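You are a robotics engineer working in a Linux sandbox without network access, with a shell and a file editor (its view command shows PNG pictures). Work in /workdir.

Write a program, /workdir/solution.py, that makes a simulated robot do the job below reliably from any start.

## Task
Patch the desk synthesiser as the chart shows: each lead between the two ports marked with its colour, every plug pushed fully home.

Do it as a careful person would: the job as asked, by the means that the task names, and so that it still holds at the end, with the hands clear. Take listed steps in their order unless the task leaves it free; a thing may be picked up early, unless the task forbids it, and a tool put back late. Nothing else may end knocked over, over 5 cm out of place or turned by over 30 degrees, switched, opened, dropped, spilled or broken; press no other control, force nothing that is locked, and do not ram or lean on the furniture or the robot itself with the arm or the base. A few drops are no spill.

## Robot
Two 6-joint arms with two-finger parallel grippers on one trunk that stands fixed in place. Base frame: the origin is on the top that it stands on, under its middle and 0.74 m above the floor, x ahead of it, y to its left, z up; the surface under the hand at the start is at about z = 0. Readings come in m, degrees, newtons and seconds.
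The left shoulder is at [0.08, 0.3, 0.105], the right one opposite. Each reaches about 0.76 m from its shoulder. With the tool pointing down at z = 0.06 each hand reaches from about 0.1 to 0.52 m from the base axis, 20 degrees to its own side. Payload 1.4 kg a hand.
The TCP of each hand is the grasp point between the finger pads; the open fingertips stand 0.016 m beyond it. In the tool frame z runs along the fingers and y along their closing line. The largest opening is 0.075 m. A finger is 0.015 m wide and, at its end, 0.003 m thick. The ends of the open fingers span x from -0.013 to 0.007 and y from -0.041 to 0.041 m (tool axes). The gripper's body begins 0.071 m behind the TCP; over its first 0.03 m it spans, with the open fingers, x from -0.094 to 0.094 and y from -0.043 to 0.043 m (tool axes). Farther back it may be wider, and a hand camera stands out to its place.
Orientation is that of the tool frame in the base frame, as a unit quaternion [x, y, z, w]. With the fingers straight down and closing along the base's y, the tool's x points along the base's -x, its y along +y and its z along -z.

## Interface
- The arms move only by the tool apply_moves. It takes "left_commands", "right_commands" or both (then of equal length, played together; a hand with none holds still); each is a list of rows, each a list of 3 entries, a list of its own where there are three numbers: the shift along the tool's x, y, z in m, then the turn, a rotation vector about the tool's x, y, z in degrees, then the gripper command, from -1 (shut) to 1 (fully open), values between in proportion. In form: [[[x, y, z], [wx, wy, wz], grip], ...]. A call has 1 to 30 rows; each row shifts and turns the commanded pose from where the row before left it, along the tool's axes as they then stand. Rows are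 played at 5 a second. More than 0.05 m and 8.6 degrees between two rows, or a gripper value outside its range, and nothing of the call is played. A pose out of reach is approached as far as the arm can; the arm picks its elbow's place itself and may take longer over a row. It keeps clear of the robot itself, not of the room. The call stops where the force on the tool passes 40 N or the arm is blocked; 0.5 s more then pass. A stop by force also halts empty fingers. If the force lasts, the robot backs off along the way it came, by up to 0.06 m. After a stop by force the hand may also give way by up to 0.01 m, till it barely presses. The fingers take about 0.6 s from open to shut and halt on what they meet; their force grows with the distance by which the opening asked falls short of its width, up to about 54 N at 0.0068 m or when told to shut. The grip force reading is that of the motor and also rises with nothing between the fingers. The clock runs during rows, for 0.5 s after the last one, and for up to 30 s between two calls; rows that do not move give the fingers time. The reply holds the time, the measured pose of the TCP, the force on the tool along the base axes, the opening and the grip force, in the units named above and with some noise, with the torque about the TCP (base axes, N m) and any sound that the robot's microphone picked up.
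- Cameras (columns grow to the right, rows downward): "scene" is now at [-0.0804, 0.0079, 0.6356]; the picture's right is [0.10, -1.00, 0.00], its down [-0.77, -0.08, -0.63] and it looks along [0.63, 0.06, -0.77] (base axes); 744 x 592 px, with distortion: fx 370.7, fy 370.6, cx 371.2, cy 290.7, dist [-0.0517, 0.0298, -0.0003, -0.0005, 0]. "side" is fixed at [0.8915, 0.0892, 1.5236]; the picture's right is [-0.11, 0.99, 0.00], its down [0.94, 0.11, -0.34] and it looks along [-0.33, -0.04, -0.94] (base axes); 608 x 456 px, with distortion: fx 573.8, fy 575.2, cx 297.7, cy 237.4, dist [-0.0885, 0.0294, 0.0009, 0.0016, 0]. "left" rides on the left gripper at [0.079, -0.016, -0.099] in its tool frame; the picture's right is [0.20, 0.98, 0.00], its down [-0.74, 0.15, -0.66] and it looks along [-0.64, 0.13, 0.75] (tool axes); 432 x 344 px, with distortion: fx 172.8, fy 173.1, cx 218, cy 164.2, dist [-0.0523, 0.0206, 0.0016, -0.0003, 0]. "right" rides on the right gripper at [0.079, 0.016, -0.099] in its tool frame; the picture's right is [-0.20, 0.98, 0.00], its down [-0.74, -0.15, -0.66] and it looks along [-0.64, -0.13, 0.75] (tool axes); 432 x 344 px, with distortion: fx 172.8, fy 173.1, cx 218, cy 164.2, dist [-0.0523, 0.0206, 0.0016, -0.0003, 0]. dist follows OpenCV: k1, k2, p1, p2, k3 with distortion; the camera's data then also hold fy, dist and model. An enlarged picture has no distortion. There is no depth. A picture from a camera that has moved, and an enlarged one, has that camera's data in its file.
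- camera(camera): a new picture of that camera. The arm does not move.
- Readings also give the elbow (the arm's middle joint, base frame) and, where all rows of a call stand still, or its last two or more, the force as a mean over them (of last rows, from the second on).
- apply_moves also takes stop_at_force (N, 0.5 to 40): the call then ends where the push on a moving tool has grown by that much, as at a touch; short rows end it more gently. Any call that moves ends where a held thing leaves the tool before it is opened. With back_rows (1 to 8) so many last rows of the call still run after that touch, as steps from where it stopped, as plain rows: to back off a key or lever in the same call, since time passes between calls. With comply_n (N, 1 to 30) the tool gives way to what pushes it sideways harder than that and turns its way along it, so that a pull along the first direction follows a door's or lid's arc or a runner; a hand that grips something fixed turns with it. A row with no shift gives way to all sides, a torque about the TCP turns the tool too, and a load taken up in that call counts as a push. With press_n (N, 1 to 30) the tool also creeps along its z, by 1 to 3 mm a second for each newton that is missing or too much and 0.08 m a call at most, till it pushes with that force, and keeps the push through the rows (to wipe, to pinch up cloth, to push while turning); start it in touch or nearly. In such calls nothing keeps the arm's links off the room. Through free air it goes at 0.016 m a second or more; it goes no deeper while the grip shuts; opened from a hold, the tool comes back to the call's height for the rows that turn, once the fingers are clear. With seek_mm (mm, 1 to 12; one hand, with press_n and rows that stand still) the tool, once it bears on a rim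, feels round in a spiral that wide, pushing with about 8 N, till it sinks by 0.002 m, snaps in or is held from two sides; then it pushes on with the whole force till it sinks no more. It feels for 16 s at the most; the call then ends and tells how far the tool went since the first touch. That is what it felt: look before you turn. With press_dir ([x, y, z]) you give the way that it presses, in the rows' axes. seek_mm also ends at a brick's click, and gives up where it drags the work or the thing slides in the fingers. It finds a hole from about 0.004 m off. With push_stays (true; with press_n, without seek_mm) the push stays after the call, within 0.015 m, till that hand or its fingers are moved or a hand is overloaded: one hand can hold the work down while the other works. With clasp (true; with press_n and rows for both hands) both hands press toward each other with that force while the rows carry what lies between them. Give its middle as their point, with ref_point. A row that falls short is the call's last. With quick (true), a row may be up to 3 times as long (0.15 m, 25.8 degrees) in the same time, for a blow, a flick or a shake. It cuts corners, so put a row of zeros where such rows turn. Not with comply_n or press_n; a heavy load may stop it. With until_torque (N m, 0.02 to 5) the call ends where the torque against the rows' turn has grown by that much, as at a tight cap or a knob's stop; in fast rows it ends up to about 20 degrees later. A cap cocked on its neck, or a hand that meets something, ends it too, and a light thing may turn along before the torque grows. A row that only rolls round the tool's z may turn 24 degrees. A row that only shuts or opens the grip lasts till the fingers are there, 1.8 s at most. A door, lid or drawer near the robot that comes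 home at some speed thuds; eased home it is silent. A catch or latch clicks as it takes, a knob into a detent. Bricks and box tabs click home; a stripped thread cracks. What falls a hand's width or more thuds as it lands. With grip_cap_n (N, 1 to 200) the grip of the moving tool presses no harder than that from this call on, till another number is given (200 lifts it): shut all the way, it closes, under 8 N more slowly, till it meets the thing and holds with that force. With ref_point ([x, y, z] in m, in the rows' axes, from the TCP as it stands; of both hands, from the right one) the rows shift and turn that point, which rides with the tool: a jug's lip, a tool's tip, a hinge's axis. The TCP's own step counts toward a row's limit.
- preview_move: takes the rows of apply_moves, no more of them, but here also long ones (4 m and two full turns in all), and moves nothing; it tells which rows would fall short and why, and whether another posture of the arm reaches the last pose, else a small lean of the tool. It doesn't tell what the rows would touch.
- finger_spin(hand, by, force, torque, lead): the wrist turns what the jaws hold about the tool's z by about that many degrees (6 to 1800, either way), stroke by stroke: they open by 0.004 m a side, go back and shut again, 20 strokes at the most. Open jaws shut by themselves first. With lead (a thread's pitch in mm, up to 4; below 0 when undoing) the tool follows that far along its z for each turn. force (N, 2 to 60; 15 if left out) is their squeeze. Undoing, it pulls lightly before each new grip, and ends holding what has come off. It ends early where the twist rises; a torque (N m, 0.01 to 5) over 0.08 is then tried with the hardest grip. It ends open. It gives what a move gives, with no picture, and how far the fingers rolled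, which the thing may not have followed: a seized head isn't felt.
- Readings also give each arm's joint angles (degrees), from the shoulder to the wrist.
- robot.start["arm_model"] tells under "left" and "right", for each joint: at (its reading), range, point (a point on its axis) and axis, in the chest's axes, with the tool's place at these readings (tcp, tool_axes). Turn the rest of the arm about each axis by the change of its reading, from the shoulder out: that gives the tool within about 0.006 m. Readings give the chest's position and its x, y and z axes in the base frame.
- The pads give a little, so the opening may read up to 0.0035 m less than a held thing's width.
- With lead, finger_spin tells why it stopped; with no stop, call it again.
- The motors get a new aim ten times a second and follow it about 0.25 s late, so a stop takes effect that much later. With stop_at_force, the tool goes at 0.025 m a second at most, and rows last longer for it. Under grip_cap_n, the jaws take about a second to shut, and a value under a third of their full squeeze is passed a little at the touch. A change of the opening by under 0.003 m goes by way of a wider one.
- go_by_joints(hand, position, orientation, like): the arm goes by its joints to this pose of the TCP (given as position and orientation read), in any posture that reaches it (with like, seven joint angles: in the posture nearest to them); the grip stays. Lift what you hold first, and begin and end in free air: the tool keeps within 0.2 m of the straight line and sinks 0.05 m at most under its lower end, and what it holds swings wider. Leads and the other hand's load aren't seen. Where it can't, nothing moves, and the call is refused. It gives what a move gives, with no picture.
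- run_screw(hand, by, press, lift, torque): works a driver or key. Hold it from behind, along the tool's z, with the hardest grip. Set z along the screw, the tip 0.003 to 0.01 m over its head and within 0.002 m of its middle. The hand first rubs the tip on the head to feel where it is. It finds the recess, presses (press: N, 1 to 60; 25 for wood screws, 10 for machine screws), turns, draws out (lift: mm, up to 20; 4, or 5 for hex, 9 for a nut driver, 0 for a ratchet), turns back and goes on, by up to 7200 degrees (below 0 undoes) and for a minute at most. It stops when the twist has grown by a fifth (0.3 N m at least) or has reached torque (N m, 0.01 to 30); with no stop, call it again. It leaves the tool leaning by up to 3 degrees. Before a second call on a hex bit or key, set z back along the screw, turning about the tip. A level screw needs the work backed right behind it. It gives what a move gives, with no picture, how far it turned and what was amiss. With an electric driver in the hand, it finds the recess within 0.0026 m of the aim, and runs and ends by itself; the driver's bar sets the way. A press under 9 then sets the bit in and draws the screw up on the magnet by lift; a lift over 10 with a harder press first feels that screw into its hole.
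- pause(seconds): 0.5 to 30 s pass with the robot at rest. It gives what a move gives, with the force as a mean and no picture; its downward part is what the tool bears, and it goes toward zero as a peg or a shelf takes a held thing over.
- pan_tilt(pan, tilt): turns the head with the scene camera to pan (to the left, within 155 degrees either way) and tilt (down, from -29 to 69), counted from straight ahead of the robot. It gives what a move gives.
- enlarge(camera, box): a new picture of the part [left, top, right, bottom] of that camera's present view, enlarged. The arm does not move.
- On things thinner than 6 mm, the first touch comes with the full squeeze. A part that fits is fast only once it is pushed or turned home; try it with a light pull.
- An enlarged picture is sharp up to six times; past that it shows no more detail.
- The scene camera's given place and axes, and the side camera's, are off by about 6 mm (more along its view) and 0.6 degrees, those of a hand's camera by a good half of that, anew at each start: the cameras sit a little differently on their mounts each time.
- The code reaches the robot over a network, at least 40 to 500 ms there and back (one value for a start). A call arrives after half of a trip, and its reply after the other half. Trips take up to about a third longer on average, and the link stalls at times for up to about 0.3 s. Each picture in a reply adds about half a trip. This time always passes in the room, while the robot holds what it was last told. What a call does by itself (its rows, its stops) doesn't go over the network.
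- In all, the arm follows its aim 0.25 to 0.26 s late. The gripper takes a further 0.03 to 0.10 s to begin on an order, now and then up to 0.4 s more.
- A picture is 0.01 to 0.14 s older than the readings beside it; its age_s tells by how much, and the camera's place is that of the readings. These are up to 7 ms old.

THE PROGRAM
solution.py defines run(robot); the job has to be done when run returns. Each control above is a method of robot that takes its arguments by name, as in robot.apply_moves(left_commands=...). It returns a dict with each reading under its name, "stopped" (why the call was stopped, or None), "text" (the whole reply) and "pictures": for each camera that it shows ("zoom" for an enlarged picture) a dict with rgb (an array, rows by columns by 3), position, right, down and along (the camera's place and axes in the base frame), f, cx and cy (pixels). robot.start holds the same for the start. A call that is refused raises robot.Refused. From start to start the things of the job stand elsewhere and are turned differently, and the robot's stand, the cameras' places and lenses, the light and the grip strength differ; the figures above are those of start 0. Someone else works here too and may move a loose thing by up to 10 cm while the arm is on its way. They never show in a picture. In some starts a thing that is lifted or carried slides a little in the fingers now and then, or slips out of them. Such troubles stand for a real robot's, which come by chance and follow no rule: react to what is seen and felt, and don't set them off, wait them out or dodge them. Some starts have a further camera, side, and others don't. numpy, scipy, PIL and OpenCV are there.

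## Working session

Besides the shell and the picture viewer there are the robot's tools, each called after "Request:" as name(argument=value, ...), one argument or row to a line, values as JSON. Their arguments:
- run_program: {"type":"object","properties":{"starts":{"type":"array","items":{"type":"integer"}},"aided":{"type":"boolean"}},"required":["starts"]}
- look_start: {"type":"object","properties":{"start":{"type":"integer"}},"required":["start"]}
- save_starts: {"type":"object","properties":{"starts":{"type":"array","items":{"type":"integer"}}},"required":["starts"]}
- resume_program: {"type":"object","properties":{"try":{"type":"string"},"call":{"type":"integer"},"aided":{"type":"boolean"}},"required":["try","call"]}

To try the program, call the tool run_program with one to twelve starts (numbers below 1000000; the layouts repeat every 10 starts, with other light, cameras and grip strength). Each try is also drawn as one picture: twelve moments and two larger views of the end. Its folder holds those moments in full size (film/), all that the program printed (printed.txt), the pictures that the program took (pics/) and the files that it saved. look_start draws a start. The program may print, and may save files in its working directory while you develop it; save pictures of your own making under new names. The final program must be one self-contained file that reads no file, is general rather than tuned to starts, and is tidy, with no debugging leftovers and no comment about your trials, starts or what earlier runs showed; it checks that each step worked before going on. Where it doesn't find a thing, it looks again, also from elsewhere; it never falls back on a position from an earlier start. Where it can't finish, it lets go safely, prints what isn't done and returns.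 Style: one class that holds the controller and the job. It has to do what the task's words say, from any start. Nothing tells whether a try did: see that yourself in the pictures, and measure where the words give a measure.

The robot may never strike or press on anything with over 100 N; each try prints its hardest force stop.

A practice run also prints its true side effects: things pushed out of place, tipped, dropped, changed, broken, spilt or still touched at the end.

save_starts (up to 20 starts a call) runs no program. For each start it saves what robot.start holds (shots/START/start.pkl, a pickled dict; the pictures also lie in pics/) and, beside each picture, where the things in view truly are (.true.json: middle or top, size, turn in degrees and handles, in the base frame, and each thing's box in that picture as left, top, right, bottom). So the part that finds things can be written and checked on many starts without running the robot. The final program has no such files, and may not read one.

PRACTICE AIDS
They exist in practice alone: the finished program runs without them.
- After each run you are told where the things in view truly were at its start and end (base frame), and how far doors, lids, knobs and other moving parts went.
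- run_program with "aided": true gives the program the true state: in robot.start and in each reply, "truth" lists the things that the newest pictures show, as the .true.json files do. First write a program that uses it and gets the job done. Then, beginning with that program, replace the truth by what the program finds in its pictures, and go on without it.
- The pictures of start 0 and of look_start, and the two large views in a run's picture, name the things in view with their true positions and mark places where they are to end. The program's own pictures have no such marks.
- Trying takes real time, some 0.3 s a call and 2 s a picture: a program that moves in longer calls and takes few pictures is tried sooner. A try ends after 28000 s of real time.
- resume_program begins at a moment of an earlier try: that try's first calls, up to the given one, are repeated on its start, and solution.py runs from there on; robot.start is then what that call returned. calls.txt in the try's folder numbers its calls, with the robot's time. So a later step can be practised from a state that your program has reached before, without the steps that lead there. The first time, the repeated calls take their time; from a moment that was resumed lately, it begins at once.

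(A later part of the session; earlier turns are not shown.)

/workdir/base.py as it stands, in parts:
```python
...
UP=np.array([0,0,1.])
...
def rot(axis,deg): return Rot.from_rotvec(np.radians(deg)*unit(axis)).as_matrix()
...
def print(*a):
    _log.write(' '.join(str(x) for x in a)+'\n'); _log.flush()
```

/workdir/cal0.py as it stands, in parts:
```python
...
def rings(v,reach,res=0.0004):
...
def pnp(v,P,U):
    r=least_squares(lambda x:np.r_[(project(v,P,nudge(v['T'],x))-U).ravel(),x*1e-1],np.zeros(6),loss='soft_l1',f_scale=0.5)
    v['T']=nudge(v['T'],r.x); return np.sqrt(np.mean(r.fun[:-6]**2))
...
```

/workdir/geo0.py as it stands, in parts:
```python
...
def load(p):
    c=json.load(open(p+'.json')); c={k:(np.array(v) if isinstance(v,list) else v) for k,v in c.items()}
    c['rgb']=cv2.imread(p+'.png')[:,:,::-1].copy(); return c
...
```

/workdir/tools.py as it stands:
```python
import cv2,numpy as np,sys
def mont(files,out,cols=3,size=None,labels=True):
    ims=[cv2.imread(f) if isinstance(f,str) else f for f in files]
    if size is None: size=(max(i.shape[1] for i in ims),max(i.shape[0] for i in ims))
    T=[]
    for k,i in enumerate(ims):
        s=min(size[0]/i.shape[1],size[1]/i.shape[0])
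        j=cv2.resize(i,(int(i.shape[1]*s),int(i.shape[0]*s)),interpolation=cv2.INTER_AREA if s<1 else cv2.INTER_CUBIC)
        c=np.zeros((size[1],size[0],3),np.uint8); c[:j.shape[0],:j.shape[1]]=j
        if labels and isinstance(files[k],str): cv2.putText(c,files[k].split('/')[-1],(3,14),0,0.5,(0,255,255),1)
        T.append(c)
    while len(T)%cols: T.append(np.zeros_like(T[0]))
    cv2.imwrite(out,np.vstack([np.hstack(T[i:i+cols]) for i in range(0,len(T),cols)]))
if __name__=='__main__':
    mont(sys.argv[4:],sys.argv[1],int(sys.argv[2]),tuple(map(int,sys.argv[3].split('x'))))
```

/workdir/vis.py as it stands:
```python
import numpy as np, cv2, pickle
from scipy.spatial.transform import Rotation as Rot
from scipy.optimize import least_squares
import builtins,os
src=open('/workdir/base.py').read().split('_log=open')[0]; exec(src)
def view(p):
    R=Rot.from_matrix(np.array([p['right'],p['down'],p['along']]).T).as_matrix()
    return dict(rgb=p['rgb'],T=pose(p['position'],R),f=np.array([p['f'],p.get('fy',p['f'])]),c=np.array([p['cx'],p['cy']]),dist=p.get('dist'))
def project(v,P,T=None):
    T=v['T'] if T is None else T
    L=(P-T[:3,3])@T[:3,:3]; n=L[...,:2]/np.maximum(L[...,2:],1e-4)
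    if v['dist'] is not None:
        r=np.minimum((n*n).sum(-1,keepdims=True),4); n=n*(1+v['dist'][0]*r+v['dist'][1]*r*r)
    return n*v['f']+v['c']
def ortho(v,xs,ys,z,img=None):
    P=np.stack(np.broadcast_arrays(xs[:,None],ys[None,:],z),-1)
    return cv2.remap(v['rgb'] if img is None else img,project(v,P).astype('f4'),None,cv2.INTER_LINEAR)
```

```bash
cd /workdir && grep LIMIT runs/009*/log.txt; ls runs/009_start1/pics; python3 tools.py tmp/m.png 3 600x470 runs/009_start1/pics/00[234]_zoom.png $(ls runs/009_start1/pics/*_{right,left}.png | grep -v 000_) runs/009_start0/pics/004_zoom.png
```

```text
runs/009_start0/log.txt:LIMIT right 10 54.0 [53.7 10.2 84.9 39.8 90.1  0.1]
runs/009_start0/log.txt:LIMIT right 25 54.0 [53.8 25.  64.6 40.  90.3 -0.1]
runs/009_start0/log.txt:LIMIT right 42 54.0 [53.8 42.6 44.  40.2 90.   0.2]
runs/009_start0/log.txt:LIMIT left 10 54.0 [53.7  9.6 85.3 39.9 90.  -0.1]
runs/009_start0/log.txt:LIMIT left 25 54.0 [53.7 24.8 65.1 39.5 90.2 -0.1]
runs/009_start0/log.txt:LIMIT left 42 54.0 [53.8 42.3 43.9 40.1 90.2  0.1]
runs/009_start1/log.txt:LIMIT right 10 54.0 [53.7 10.2 85.  39.9 90.1  0.1]
runs/009_start1/log.txt:LIMIT right 25 54.0 [53.7 25.4 64.7 40.  90.2  0.1]
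runs/009_start1/log.txt:LIMIT right 42 54.0 [53.7 43.2 43.1 40.7 90.2  0.1]
runs/009_start1/log.txt:LIMIT left 10 54.0 [53.8 10.3 85.2 39.7 90.1  0.2]
runs/009_start1/log.txt:LIMIT left 25 54.0 [53.5 25.7 64.5 39.9 90.  -0.1]
runs/009_start1/log.txt:LIMIT left 42 54.0 [53.9 43.2 43.9 40.7 90.2  0.2]
runs/009_start5/log.txt:LIMIT right 10 54.0 [53.6  9.3 85.5 40.  89.8  0. ]
runs/009_start5/log.txt:LIMIT right 25 54.0 [53.8 24.8 64.8 40.  90.3 -0.1]
runs/009_start5/log.txt:LIMIT right 42 54.0 [53.7 42.9 42.7 40.9 90.3  0. ]
runs/009_start5/log.txt:LIMIT left 10 54.0 [53.7 10.6 84.7 40.  90.1  0. ]
runs/009_start5/log.txt:LIMIT left 25 54.0 [53.7 26.1 64.5 40.  90.2  0.2]
runs/009_start5/log.txt:LIMIT left 42 54.0 [53.8 43.5 42.6 41.4 90.3  0.1]
000_left.json
000_left.png
000_right.json
000_right.png
000_scene.json
000_scene.png
000_side.json
000_side.png
001_zoom.json
001_zoom.png
002_zoom.json
002_zoom.png
003_zoom.json
003_zoom.png
004_zoom.json
004_zoom.png
110_right.json
110_right.png
212_left.json
212_left.png
```

View /workdir/tmp/m.png

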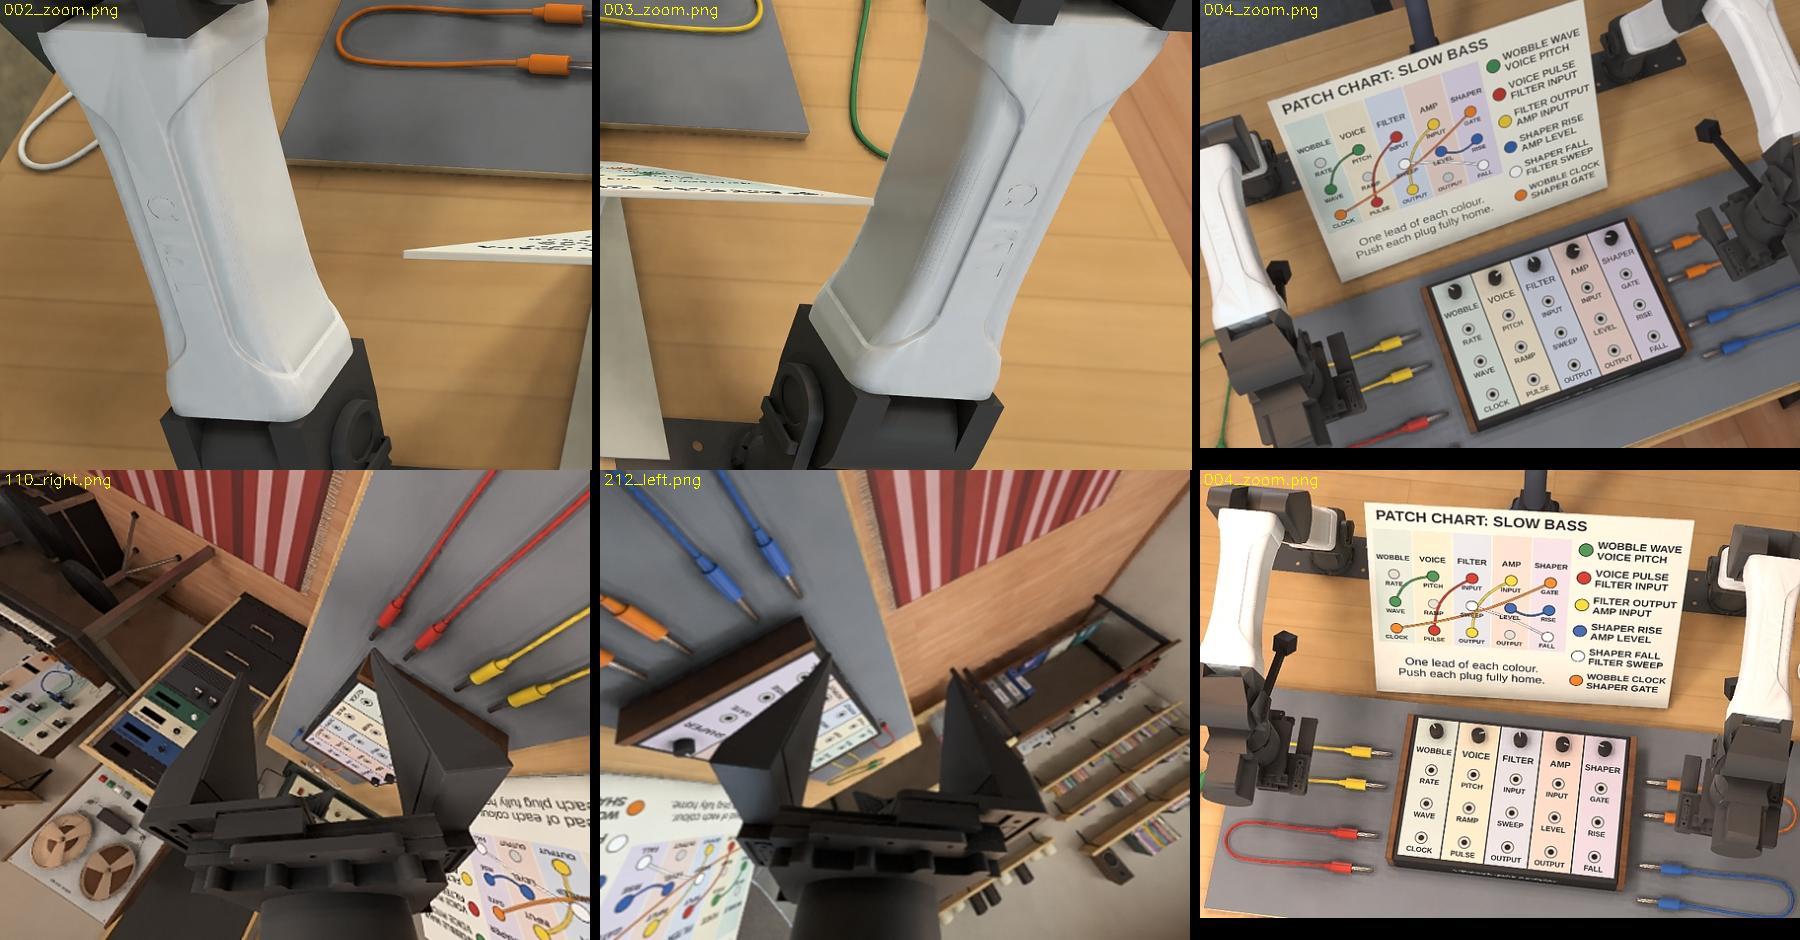

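```bash
cd /workdir && ls runs/009_start1/film; grep -E "az(0|20|30|40|54) right" runs/009_start1/log.txt | cut -c1-200
```

```text
00_0s.png
01_16s.png
02_33s.png
03_44s.png
04_63s.png
05_80s.png
06_100s.png
07_120s.png
08_141s.png
09_157s.png
10_187s.png
11_213s.png
4.1 az0 right p [ 0.5151 -0.2989  0.198 ] err [ 1.1  1.1 -4.4] [ 0.1  1.  -0.1] F [1.0, 0.6, 0.0] w 0.0748 0.1 q [ 0.1 10.9 84.5 40.5 90.   0.3]  
13.3 az20 right p [ 0.4883 -0.1461  0.1995] err [ 1.7 -1.4 -2.9] [-0.   0.3 -0.5] F [5.2, 1.2, 1.6] w 0.0748 0.0 q [19.8 10.5 84.9 39.9 90.   0.3]  
17.9 az30 right p [ 0.4544 -0.0747  0.1998] err [ 1.2 -1.7 -2.6] [-0.2  0.4 -0.4] F [4.0, 2.3, 1.8] w 0.0748 0.0 q [29.7 10.3 85.1 40.  90.   0.2]  
22.5 az40 right p [ 0.4083 -0.0091  0.1997] err [ 0.5 -0.9 -2.7] [-0.2  0.1 -0.2] F [4.5, 4.1, 2.3] w 0.0748 0.1 q [39.9 10.  85.5 39.7 90.2  0.1]  
28.9 az54 right p [0.3294 0.0663 0.201 ] err [ 2.6 -1.  -1.4] [-0.1  0.1 -0.5] F [1.8, 1.7, 0.5] w 0.0748 0.0 q [53.7 10.2 85.  39.9 90.1  0.1]  
34.6 az0 right p [ 0.5887 -0.3002  0.2185] err [-3.7 -0.2  2.4] [-0.1 -0.2 -0. ] F [-6.7, 0.6, -2.4] w 0.0748 0.1 q [ 0.  24.  66.  39.9 90.2  0.1]  
44.1 az20 right p [ 0.5598 -0.121   0.218 ] err [-0.5 -3.1  1.9] [ 0.1 -0.2 -0.5] F [-0.6, -1.2, -0.1] w 0.0748 0.0 q [19.7 24.4 65.6 39.8 90.1  0.2]  
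48.7 az30 right p [ 0.5218 -0.0359  0.2183] err [ 0.7 -2.1  2.2] [ 0.  -0.4 -0.5] F [4.8, 2.4, 2.4] w 0.0748 0.0 q [29.9 24.6 65.3 39.7 90.3  0.1]  
53.3 az40 right p [0.4698 0.0394 0.2148] err [ 1.9 -2.8 -1.3] [-0.3  0.  -0.5] F [-5.5, -5.0, -4.4] w 0.0748 0.0 q [39.7 25.  65.1 40.  90.3  0.1]  
59.9 az54 right p [0.376  0.1295 0.2145] err [ 3.1 -1.2 -1.6] [-0.1  0.1 -0.5] F [2.6, 2.5, 2.0] w 0.0748 0.1 q [53.7 25.4 64.7 40.  90.2  0.1]  
65.2 az0 right p [ 0.6634 -0.2995  0.1986] err [-0.3  0.5  4.4] [-0.3 -0.6  0. ] F [-8.4, 0.0, -4.3] w 0.0748 0.1 q [ 0.1 41.5 45.2 39.7 90.3 -0.1]  
74.2 az20 right p [ 0.628  -0.0952  0.1938] err [ 0.7 -1.7 -0.4] [ 0.1  0.1 -0.5] F [-1.1, -0.4, 0.9] w 0.0748 0.0 q [19.9 42.2 44.7 40.2 90.3  0.4]  
78.9 az30 right p [0.5854 0.0012 0.1891] err [ 2.6 -0.6 -5.1] [-0.1  0.2 -0.5] F [-7.1, -3.9, -3.8] w 0.0748 0.1 q [29.9 42.4 45.3 39.5 90.3  0.2]  
83.4 az40 right p [0.5257 0.0878 0.1896] err [ 3.3 -0.2 -4.6] [-0.1  0.1 -0.6] F [6.5, 5.5, 3.7] w 0.0748 0.1 q [39.8 42.8 44.6 39.8 90.3  0.2]  
90.0 az54 right p [0.4201 0.1886 0.1929] err [ 5.3  0.2 -1.3] [-0.   0.  -0.5] F [4.2, 5.0, 2.7] w 0.0748 0.1 q [53.7 43.2 43.1 40.7 90.2  0.1]  
```

View /workdir/runs/009_start1/film.png

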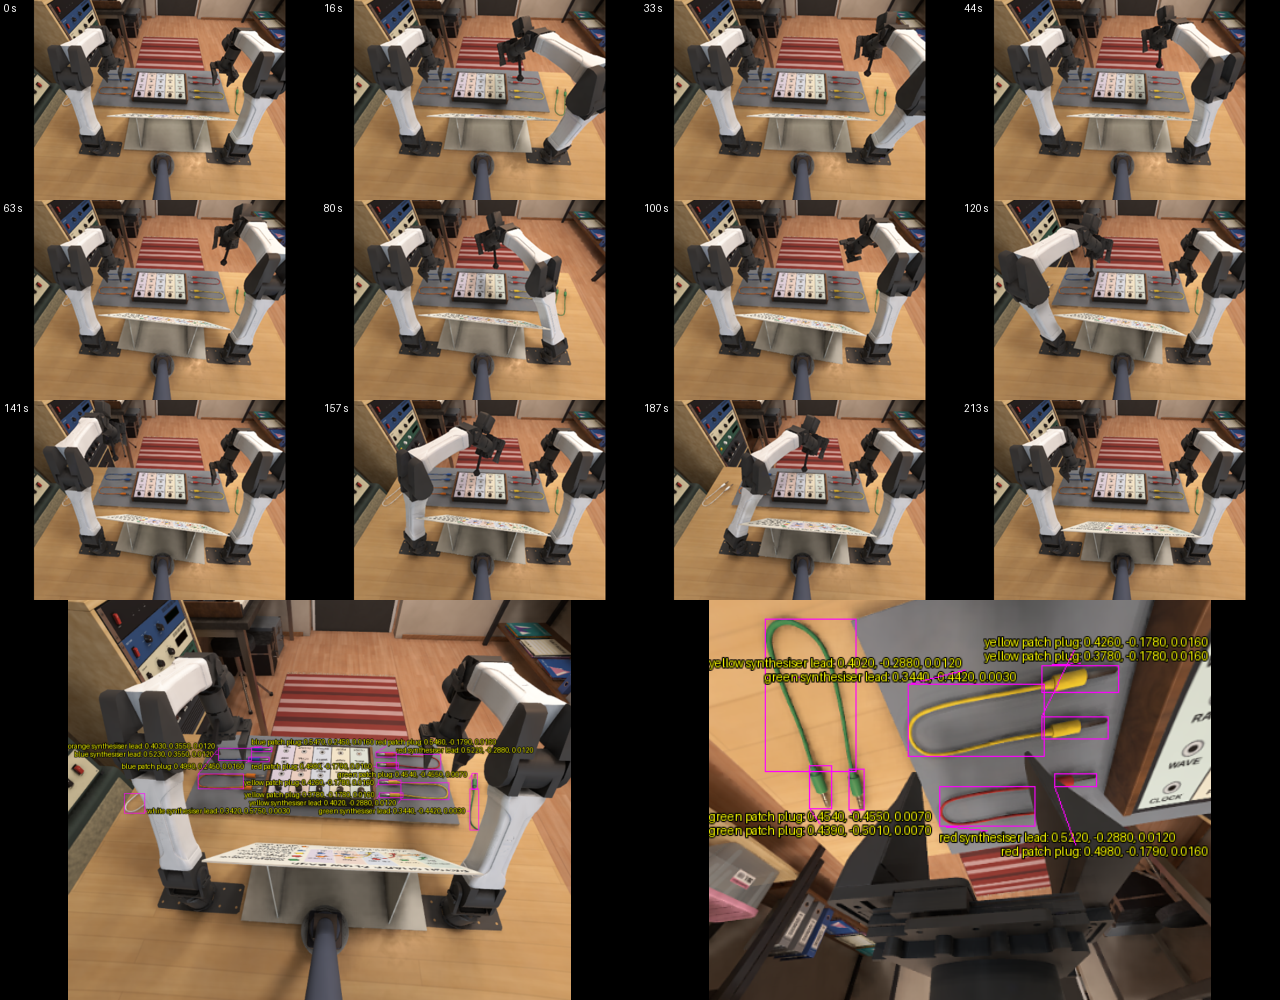

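```bash
cd /workdir && cat > t1.py <<'E'
from cal0 import *
outs=[]
for st in (0,1,5):
    D=pickle.load(open(f'runs/009_start{st}/data.pkl','rb'))
    V=[view(p) for p in D['scene']]
    for k in (0,3):
        v=V[k];T0=v['T'].copy()
        for reach in (0.022,0.01,0.003): P,U=rings(v,reach); e=pnp(v,P,U)
        print(st,len(P),e,v['T'][:3,3]-T0[:3,3])
    V[1]['T']=V[2]['T']=V[0]['T']
    v=V[3]
    # rectify on nominal plane
    up=np.array([-0.512,0,0.859]); o=np.array([0.265,0,0])
    a=np.arange(-0.29,0.29,0.001); b=np.arange(0.33,-0.03,-0.001)
    P=o+a[None,:,None]*np.array([0,1,0])+b[:,None,None]*up
    outs.append(cv2.remap(v['rgb'],project(v,P).astype('f4'),None,1)[...,::-1])
    pickle.dump(V,open(f'tmp/ch{st}.pkl','wb'))
    for k in (1,2): outs.append(V[k]['rgb'][...,::-1])
import tools; tools.mont(outs,'tmp/m.png',3,(580,460))
E
python3 t1.py
cat > t2.py <<'E'
from vis import *
import json,glob,collections
S=collections.defaultdict(list)
for st in range(20):
    s=pickle.load(open(f'shots/{st}/start.pkl','rb'))
    for cam in ('scene','left','right'):
        im=s['pictures'][cam]['rgb']; hsv=cv2.cvtColor(im.astype('f4')/255,cv2.COLOR_RGB2HSV)
        tr=json.load(open(glob.glob(f'shots/{st}/pics/*{cam}.true.json')[0]))
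        if isinstance(tr,dict): tr=[x for v in tr.values() if isinstance(v,list) for x in v]
        for t in tr:
            if 'plug' not in t['name'] or 'white' in t['name']: continue
            l,tp,r,b=[int(x) for x in t['box']]; p=hsv[max(tp,0):b,max(l,0):r].reshape(-1,3)
            p=p[p[:,2]>0.25]; nm=t['name'].split()[0]
            h0=dict(red=3,orange=25,yellow=48,green=130,blue=218)[nm]
            p=p[abs((p[:,0]-h0+180)%360-180)<40]
            p=p[p[:,1]>0.35]
            if len(p)<50: continue
            p=p[np.argsort(-p[:,1])[:int(len(p)*.7)]]; p[:,0]=(p[:,0]+60)%360-60
            S[nm,cam=='scene'].append(np.median(p,0))
for k in sorted(S): print(k,len(S[k]),np.percentile(S[k],[0,50,100],axis=0).T.round(2).tolist())
E
python3 t2.py
```

```text
0 15 0.0238306554881139 [-0.0023 -0.0027  0.0012]
0 15 0.01491421348845218 [ 0.0023  0.001  -0.0047]
1 15 0.022354956495605784 [ 0.0089 -0.0174 -0.    ]
1 15 0.013335463787654623 [-0.0023 -0.0104 -0.0017]
5 9 0.008598668380669248 [ 0.     -0.0126 -0.0067]
5 9 0.01331442884453371 [ 0.0022 -0.0117 -0.0021]Traceback (most recent call last):
  File "/workdir/t2.py", line 12, in <module>
    l,tp,r,b=[int(x) for x in t['box']]; p=hsv[max(tp,0):b,max(l,0):r].reshape(-1,3)
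                              ~^^^^^^^
KeyError: 'box'
```

View /workdir/tmp/m.png

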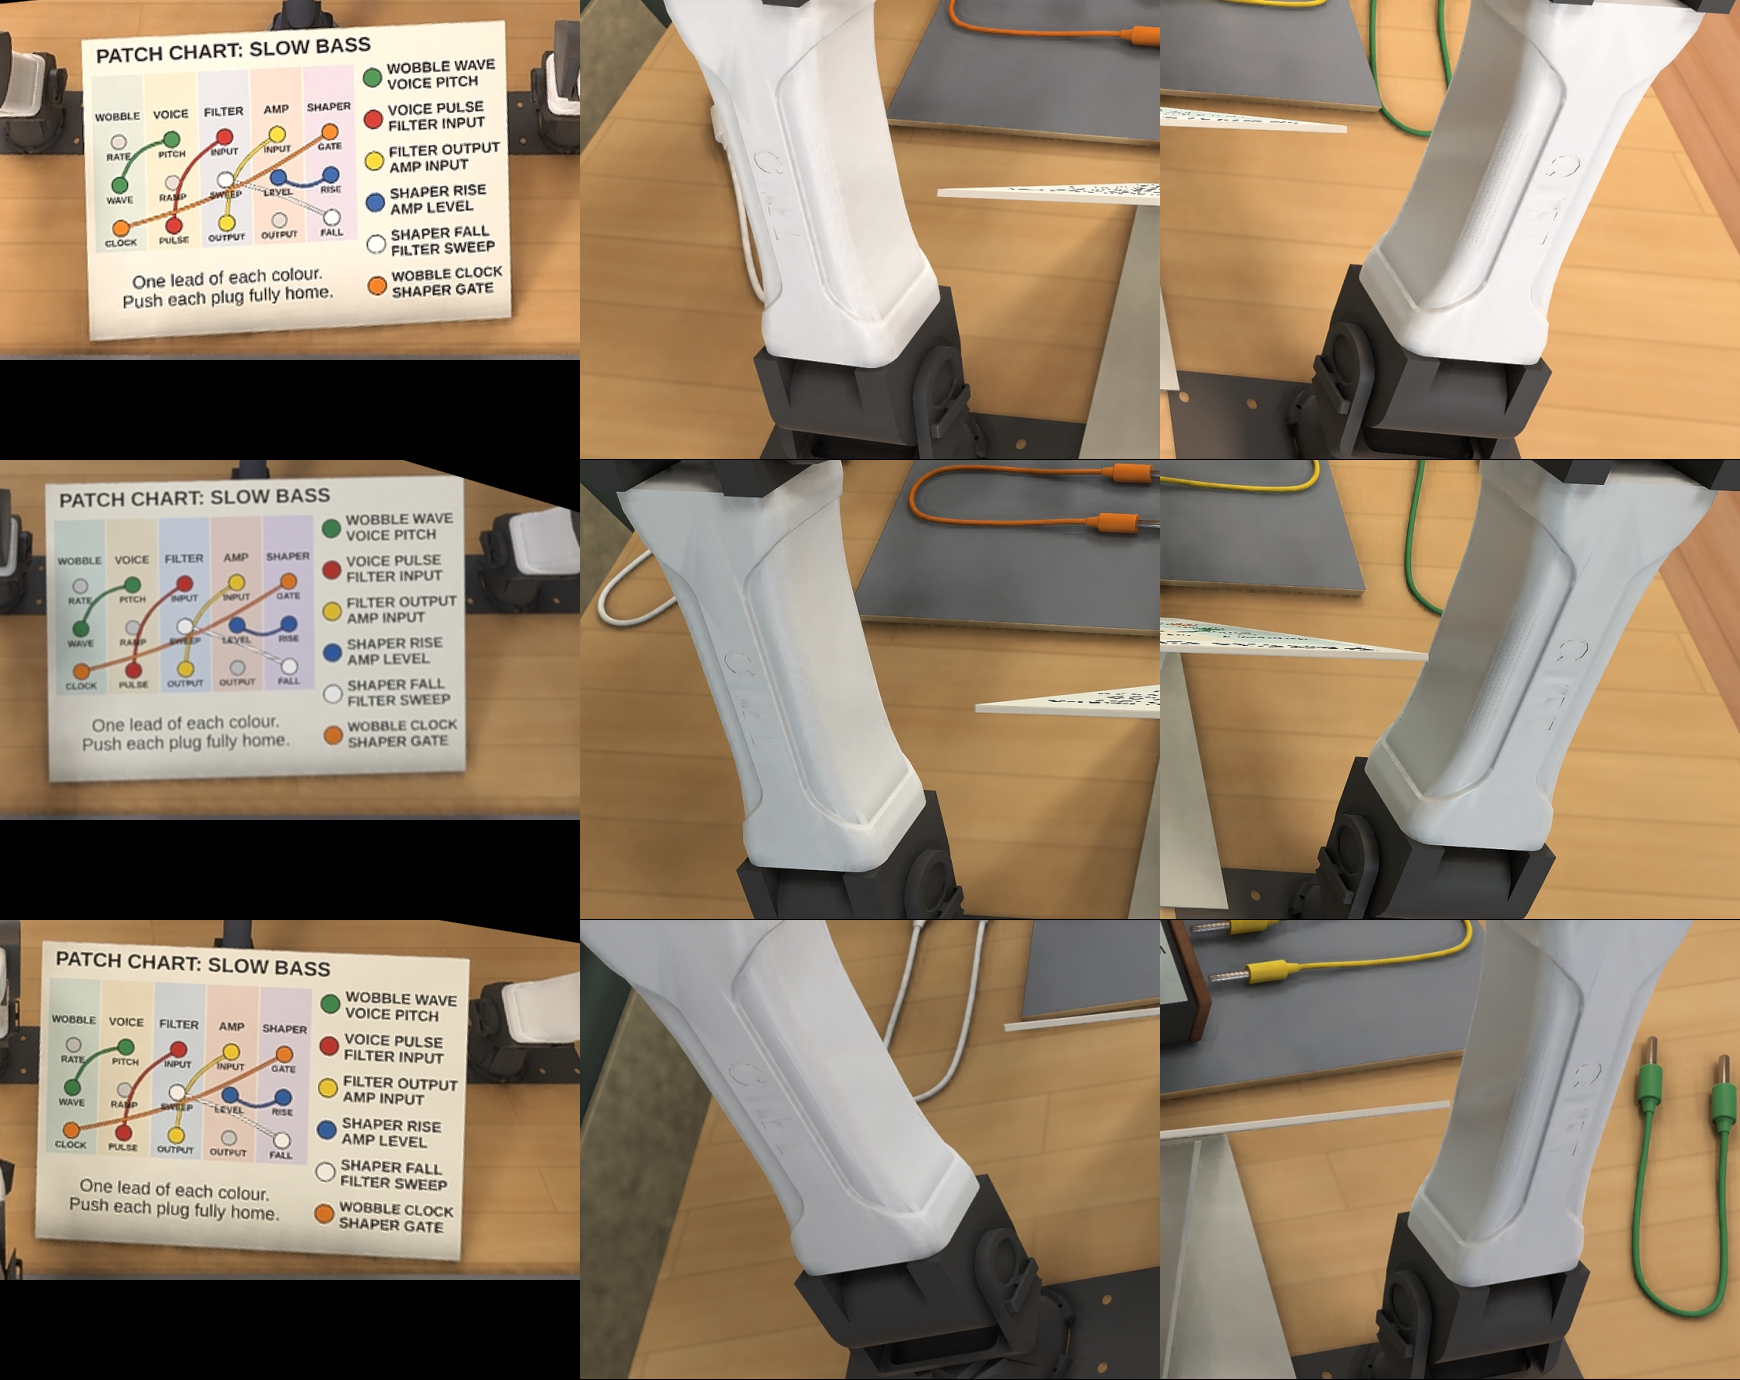

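```bash
cd /workdir && head -c 500 shots/0/pics/000_scene.true.json; cat > t3.py <<'E'
from cal0 import *
V=pickle.load(open('tmp/ch0.pkl','rb')); v=V[3]
up=np.array([-0.512,0,0.859]); o=np.array([0.265,0,0])
px=lambda u,w: project(v,o+(u/1000-0.29)*np.array([0,1,0])+(0.33-w/1000)*up)
C=np.array([px(82,40),px(505.5,21),px(512,317.5),px(89.5,340.5)])
TL=np.array([(938-580)/580*744,190/580*744]); TR=np.array([(1347-1160)/580*744,126/580*744])
def corners(x):
    R=rot(UP,x[2]); u=R@[-np.sin(np.radians(x[3])),0,np.cos(np.radians(x[3]))]; s=R@[0,1,0]; o=np.array([x[0],x[1],0.003])
    return np.array([o-s*x[4]/2+u*x[5],o+s*x[4]/2+u*x[5],o+s*x[4]/2,o-s*x[4]/2])
r=least_squares(lambda x:np.r_[(project(v,corners(x))-C).ravel(),.3*(project(V[1],corners(x)[1])-TL),.3*(project(V[2],corners(x)[0])-TR)],[.265,0,0,31,.42,.297])
print(r.x,r.fun,corners(r.x))
H=cv2.getPerspectiveTransform(C.astype('f4'),np.float32([[0,0],[1260,0],[1260,891],[0,891]]))
w=cv2.warpPerspective(v['rgb'],H,(1260,891),flags=2)
c=cv2.HoughCircles(cv2.cvtColor(w,cv2.COLOR_RGB2GRAY),cv2.HOUGH_GRADIENT,1,80,param1=80,param2=22,minRadius=20,maxRadius=33)[0]
c=c[np.lexsort((c[:,1],c[:,0]//100))]
print(np.c_[c[:,0]/3-210,297-c[:,1]/3,c[:,2]/3].round(1).tolist())
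E
python3 t3.py
```

```text
{"time_s": 0.0, "things": [{"name": "green synthesiser lead", "centre": [0.339, -0.416, 0.003], "corners": [[0.277, -0.421, 0.002], [0.405, -0.459, 0.007], [0.421, -0.414, 0.007], [0.287, -0.385, 0.002]], "top_z": 0.007, "box": [587, 308, 618, 374]}, {"name": "green patch plug", "centre": [0.451, -0.425, 0.007], "size": [0.014, 0.014, 0.068], "yaw": 63.0, "tilt": 90, "foot_top_z": [0.0, 0.014], "box": [587, 286, 596, 310]}, {"name": "green patch plug", "centre": [0.435, -0.47, 0.007], "size": [0[ 0.2653  0.0121  2.7161 29.6532  0.4204  0.3012] [-0.5379  0.2005 -0.5124  0.0713 -0.4775 -0.0231  0.219   0.037  -0.7934 -0.16   -0.2931  0.2536] [[ 0.1265 -0.205   0.2647]
 [ 0.1065  0.2149  0.2647]
 [ 0.2554  0.222   0.003 ]
 [ 0.2753 -0.1979  0.003 ]]
[[-177.1999969482422, 195.1999969482422, 9.899999618530273], [-176.8000030517578, 152.1999969482422, 8.399999618530273], [-177.1999969482422, 109.80000305175781, 8.600000381469727], [-152.5, 280.79998779296875, 6.900000095367432], [-117.5, 280.79998779296875, 7.199999809265137], [-125.5, 195.1999969482422, 9.0], [-123.19999694824219, 151.1999969482422, 8.199999809265137], [-124.5, 108.5, 7.5], [-72.5, 195.1999969482422, 8.300000190734863], [-72.5, 152.1999969482422, 10.800000190734863], [-72.80000305175781, 109.5, 8.600000381469727], [-12.800000190734863, 280.5, 6.800000190734863], [-20.799999237060547, 194.5, 8.600000381469727], [-20.200000762939453, 152.1999969482422, 8.600000381469727], [-21.5, 109.5, 7.099999904632568], [-19.5, 54.5, 7.400000095367432], [31.799999237060547, 195.5, 8.5], [31.5, 152.5, 8.399999618530273], [31.799999237060547, 109.5, 8.899999618530273], [74.19999694824219, 246.8000030517578, 8.600000381469727], [75.19999694824219, 205.5, 7.800000190734863], [75.19999694824219, 164.1999969482422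, 8.100000381469727], [75.19999694824219, 122.19999694824219, 9.699999809265137], [75.5, 80.80000305175781, 9.899999618530273], [75.19999694824219, 39.20000076293945, 9.800000190734863], [160.1999969482422, 32.5, 8.600000381469727]]
```

```bash
cd /workdir && sed -i "s/if 'plug' not in t\['name'\]/if 'box' not in t or 'plug' not in t['name']/" t2.py && sed -i "s/T.round(2).tolist()/T.astype(float).round(2).tolist()/" t2.py && python3 t2.py; python3 - <<'E'
from vis import *
S={}
for st in range(20):
    s=pickle.load(open(f'shots/{st}/start.pkl','rb'))
    v=view(s['pictures']['scene']); hsv=cv2.cvtColor(cv2.blur(v['rgb'],(3,3)).astype('f4')/255,cv2.COLOR_RGB2HSV)
    for n,p in (('desk',[-0.02,0.15,0]),('desk2',[0.12,-0.56,0]),('mat',[0.31,0.18,0.009])):
        u=project(v,np.array(p)).astype(int); 
        if u[0]<744 and u[1]<592: S.setdefault(n,[]).append(hsv[u[1],u[0]])
for k in S: print(k,np.percentile(S[k],[0,10,50,90,100],axis=0).T.astype(float).round(2).tolist())
D=pickle.load(open('runs/009_start0/data.pkl','rb'))
for p in D['scene'][:3]: print({k:v for k,v in p.items() if k!='rgb'})
for st in range(0,20,2):
    s=pickle.load(open(f'shots/{st}/start.pkl','rb')); print(s['pictures']['scene']['position'],s['head pan, tilt'],s['pictures']['scene']['f'],s['arm_model']['left']['point'][0],s['chest position'])
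E
```

```text
('blue', False) 40 [[217.4, 219.41, 221.11], [0.48, 0.56, 0.63], [0.38, 0.48, 0.64]]
('blue', True) 37 [[216.59, 218.62, 220.24], [0.54, 0.6, 0.63], [0.35, 0.45, 0.59]]
('green', False) 33 [[109.04, 117.7, 128.82], [0.4, 0.42, 0.44], [0.33, 0.5, 0.6]]
('green', True) 15 [[102.86, 109.79, 115.69], [0.39, 0.43, 0.45], [0.38, 0.49, 0.58]]
('red', False) 19 [[1.67, 3.75, 5.62], [0.59, 0.66, 0.72], [0.38, 0.57, 0.74]]
('red', True) 34 [[2.38, 4.21, 5.95], [0.58, 0.64, 0.69], [0.49, 0.58, 0.86]]
('yellow', False) 40 [[43.38, 46.06, 50.96], [0.63, 0.74, 0.8], [0.55, 0.81, 0.99]]
('yellow', True) 40 [[42.76, 45.07, 50.41], [0.61, 0.68, 0.71], [0.52, 0.71, 1.0]]
desk [[30.32, 31.26, 33.14, 34.53, 36.3], [0.46, 0.47, 0.49, 0.53, 0.53], [0.58, 0.61, 0.7, 0.8, 0.86]]
desk2 [[30.91, 31.94, 33.71, 40.41, 52.31], [0.31, 0.4, 0.47, 0.5, 0.52], [0.68, 0.78, 0.9, 1.0, 1.0]]
mat [[0.0, 18.0, 150.0, 270.0, 300.0], [0.0, 0.02, 0.03, 0.08, 0.09], [0.15, 0.34, 0.4, 0.51, 0.54]]
{'position': array([-0.0804,  0.0079,  0.6356]), 'right': array([ 0.0984, -0.9951,  0.    ]), 'down': array([-0.7707, -0.0762, -0.6326]), 'along': array([ 0.6295,  0.0622, -0.7745]), 'f': 1673.4, 'cx': 290.6, 'cy': 357.2, 'age_s': 0.051}
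{'position': array([-0.0804,  0.0079,  0.6356]), 'right': array([ 0.0984, -0.9951,  0.    ]), 'down': array([-0.7707, -0.0762, -0.6326]), 'along': array([ 0.6295,  0.0622, -0.7745]), 'f': 1331.9, 'cx': 1054.3, 'cy': 10.7, 'age_s': 0.031}
{'position': array([-0.0804,  0.0079,  0.6356]), 'right': array([ 0.0984, -0.9951,  0.    ]), 'down': array([-0.7707, -0.0762, -0.6326]), 'along': array([ 0.6295,  0.0622, -0.7745]), 'f': 1234.3, 'cx': -462.5, 'cy': -104.3, 'age_s': 0.035}
[-0.0804  0.0079  0.6356] [5.6, 50.8] 370.7 [0.06, 0.3, -0.0409] [-0.0002, 0.0001, 0.105]
[-0.0899  0.0032  0.6241] [2.6, 59.5] 339.4 [0.06, 0.3, -0.0409] [0.0002, -0.0, 0.105]
[-0.0882 -0.0051  0.6259] [-4.0, 58.0] 320.4 [0.06, 0.3, -0.0409] [0.0001, 0.0, 0.105]
[-0.0804  0.0082  0.6356] [5.9, 50.8] 304.9 [0.06, 0.3, -0.0409] [0.0002, -0.0001, 0.1049]
[-0.0847  0.0043  0.6298] [3.3, 55.0] 356.7 [0.06, 0.3, -0.0409] [0.0001, 0.0, 0.105]
[-0.0889  0.0045  0.6252] [3.6, 58.6] 352.1 [0.06, 0.3, -0.0409] [0.0001, -0.0, 0.105]
[-0.0868  0.004   0.6274] [3.1, 56.9] 318.0 [0.06, 0.3, -0.0409] [0.0001, 0.0001, 0.1051]
[-0.0876 -0.0025  0.6265] [-1.9, 57.6] 310.2 [0.06, 0.3, -0.0409] [0.0001, -0.0001, 0.105]
[-0.0837  0.0098  0.6316] [7.3, 53.7] 338.6 [0.06, 0.3, -0.0409] [0.0001, 0.0001, 0.105]
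[-0.0858  0.0045  0.6286] [3.5, 56.0] 319.9 [0.06, 0.3, -0.0409] [0.0001, 0.0001, 0.1048]
```

```bash
mkdir -p /workdir/src && cd /workdir && python3 - <<'E'
import cv2,tools
a=cv2.imread('runs/006_start2/pics/005_zoom.png')[490:590,140:660]
b=cv2.imread('runs/006_start2/pics/013_zoom.png')[80:343,140:280]
b=cv2.rotate(b,cv2.ROTATE_90_COUNTERCLOCKWISE)
c=cv2.rotate(cv2.imread('runs/006_start2/pics/015_zoom.png')[0:400,390:550],cv2.ROTATE_90_CLOCKWISE)
tools.mont([a,b,c],'tmp/m.png',1,(1100,380))
E
```

```text
(no output)
```

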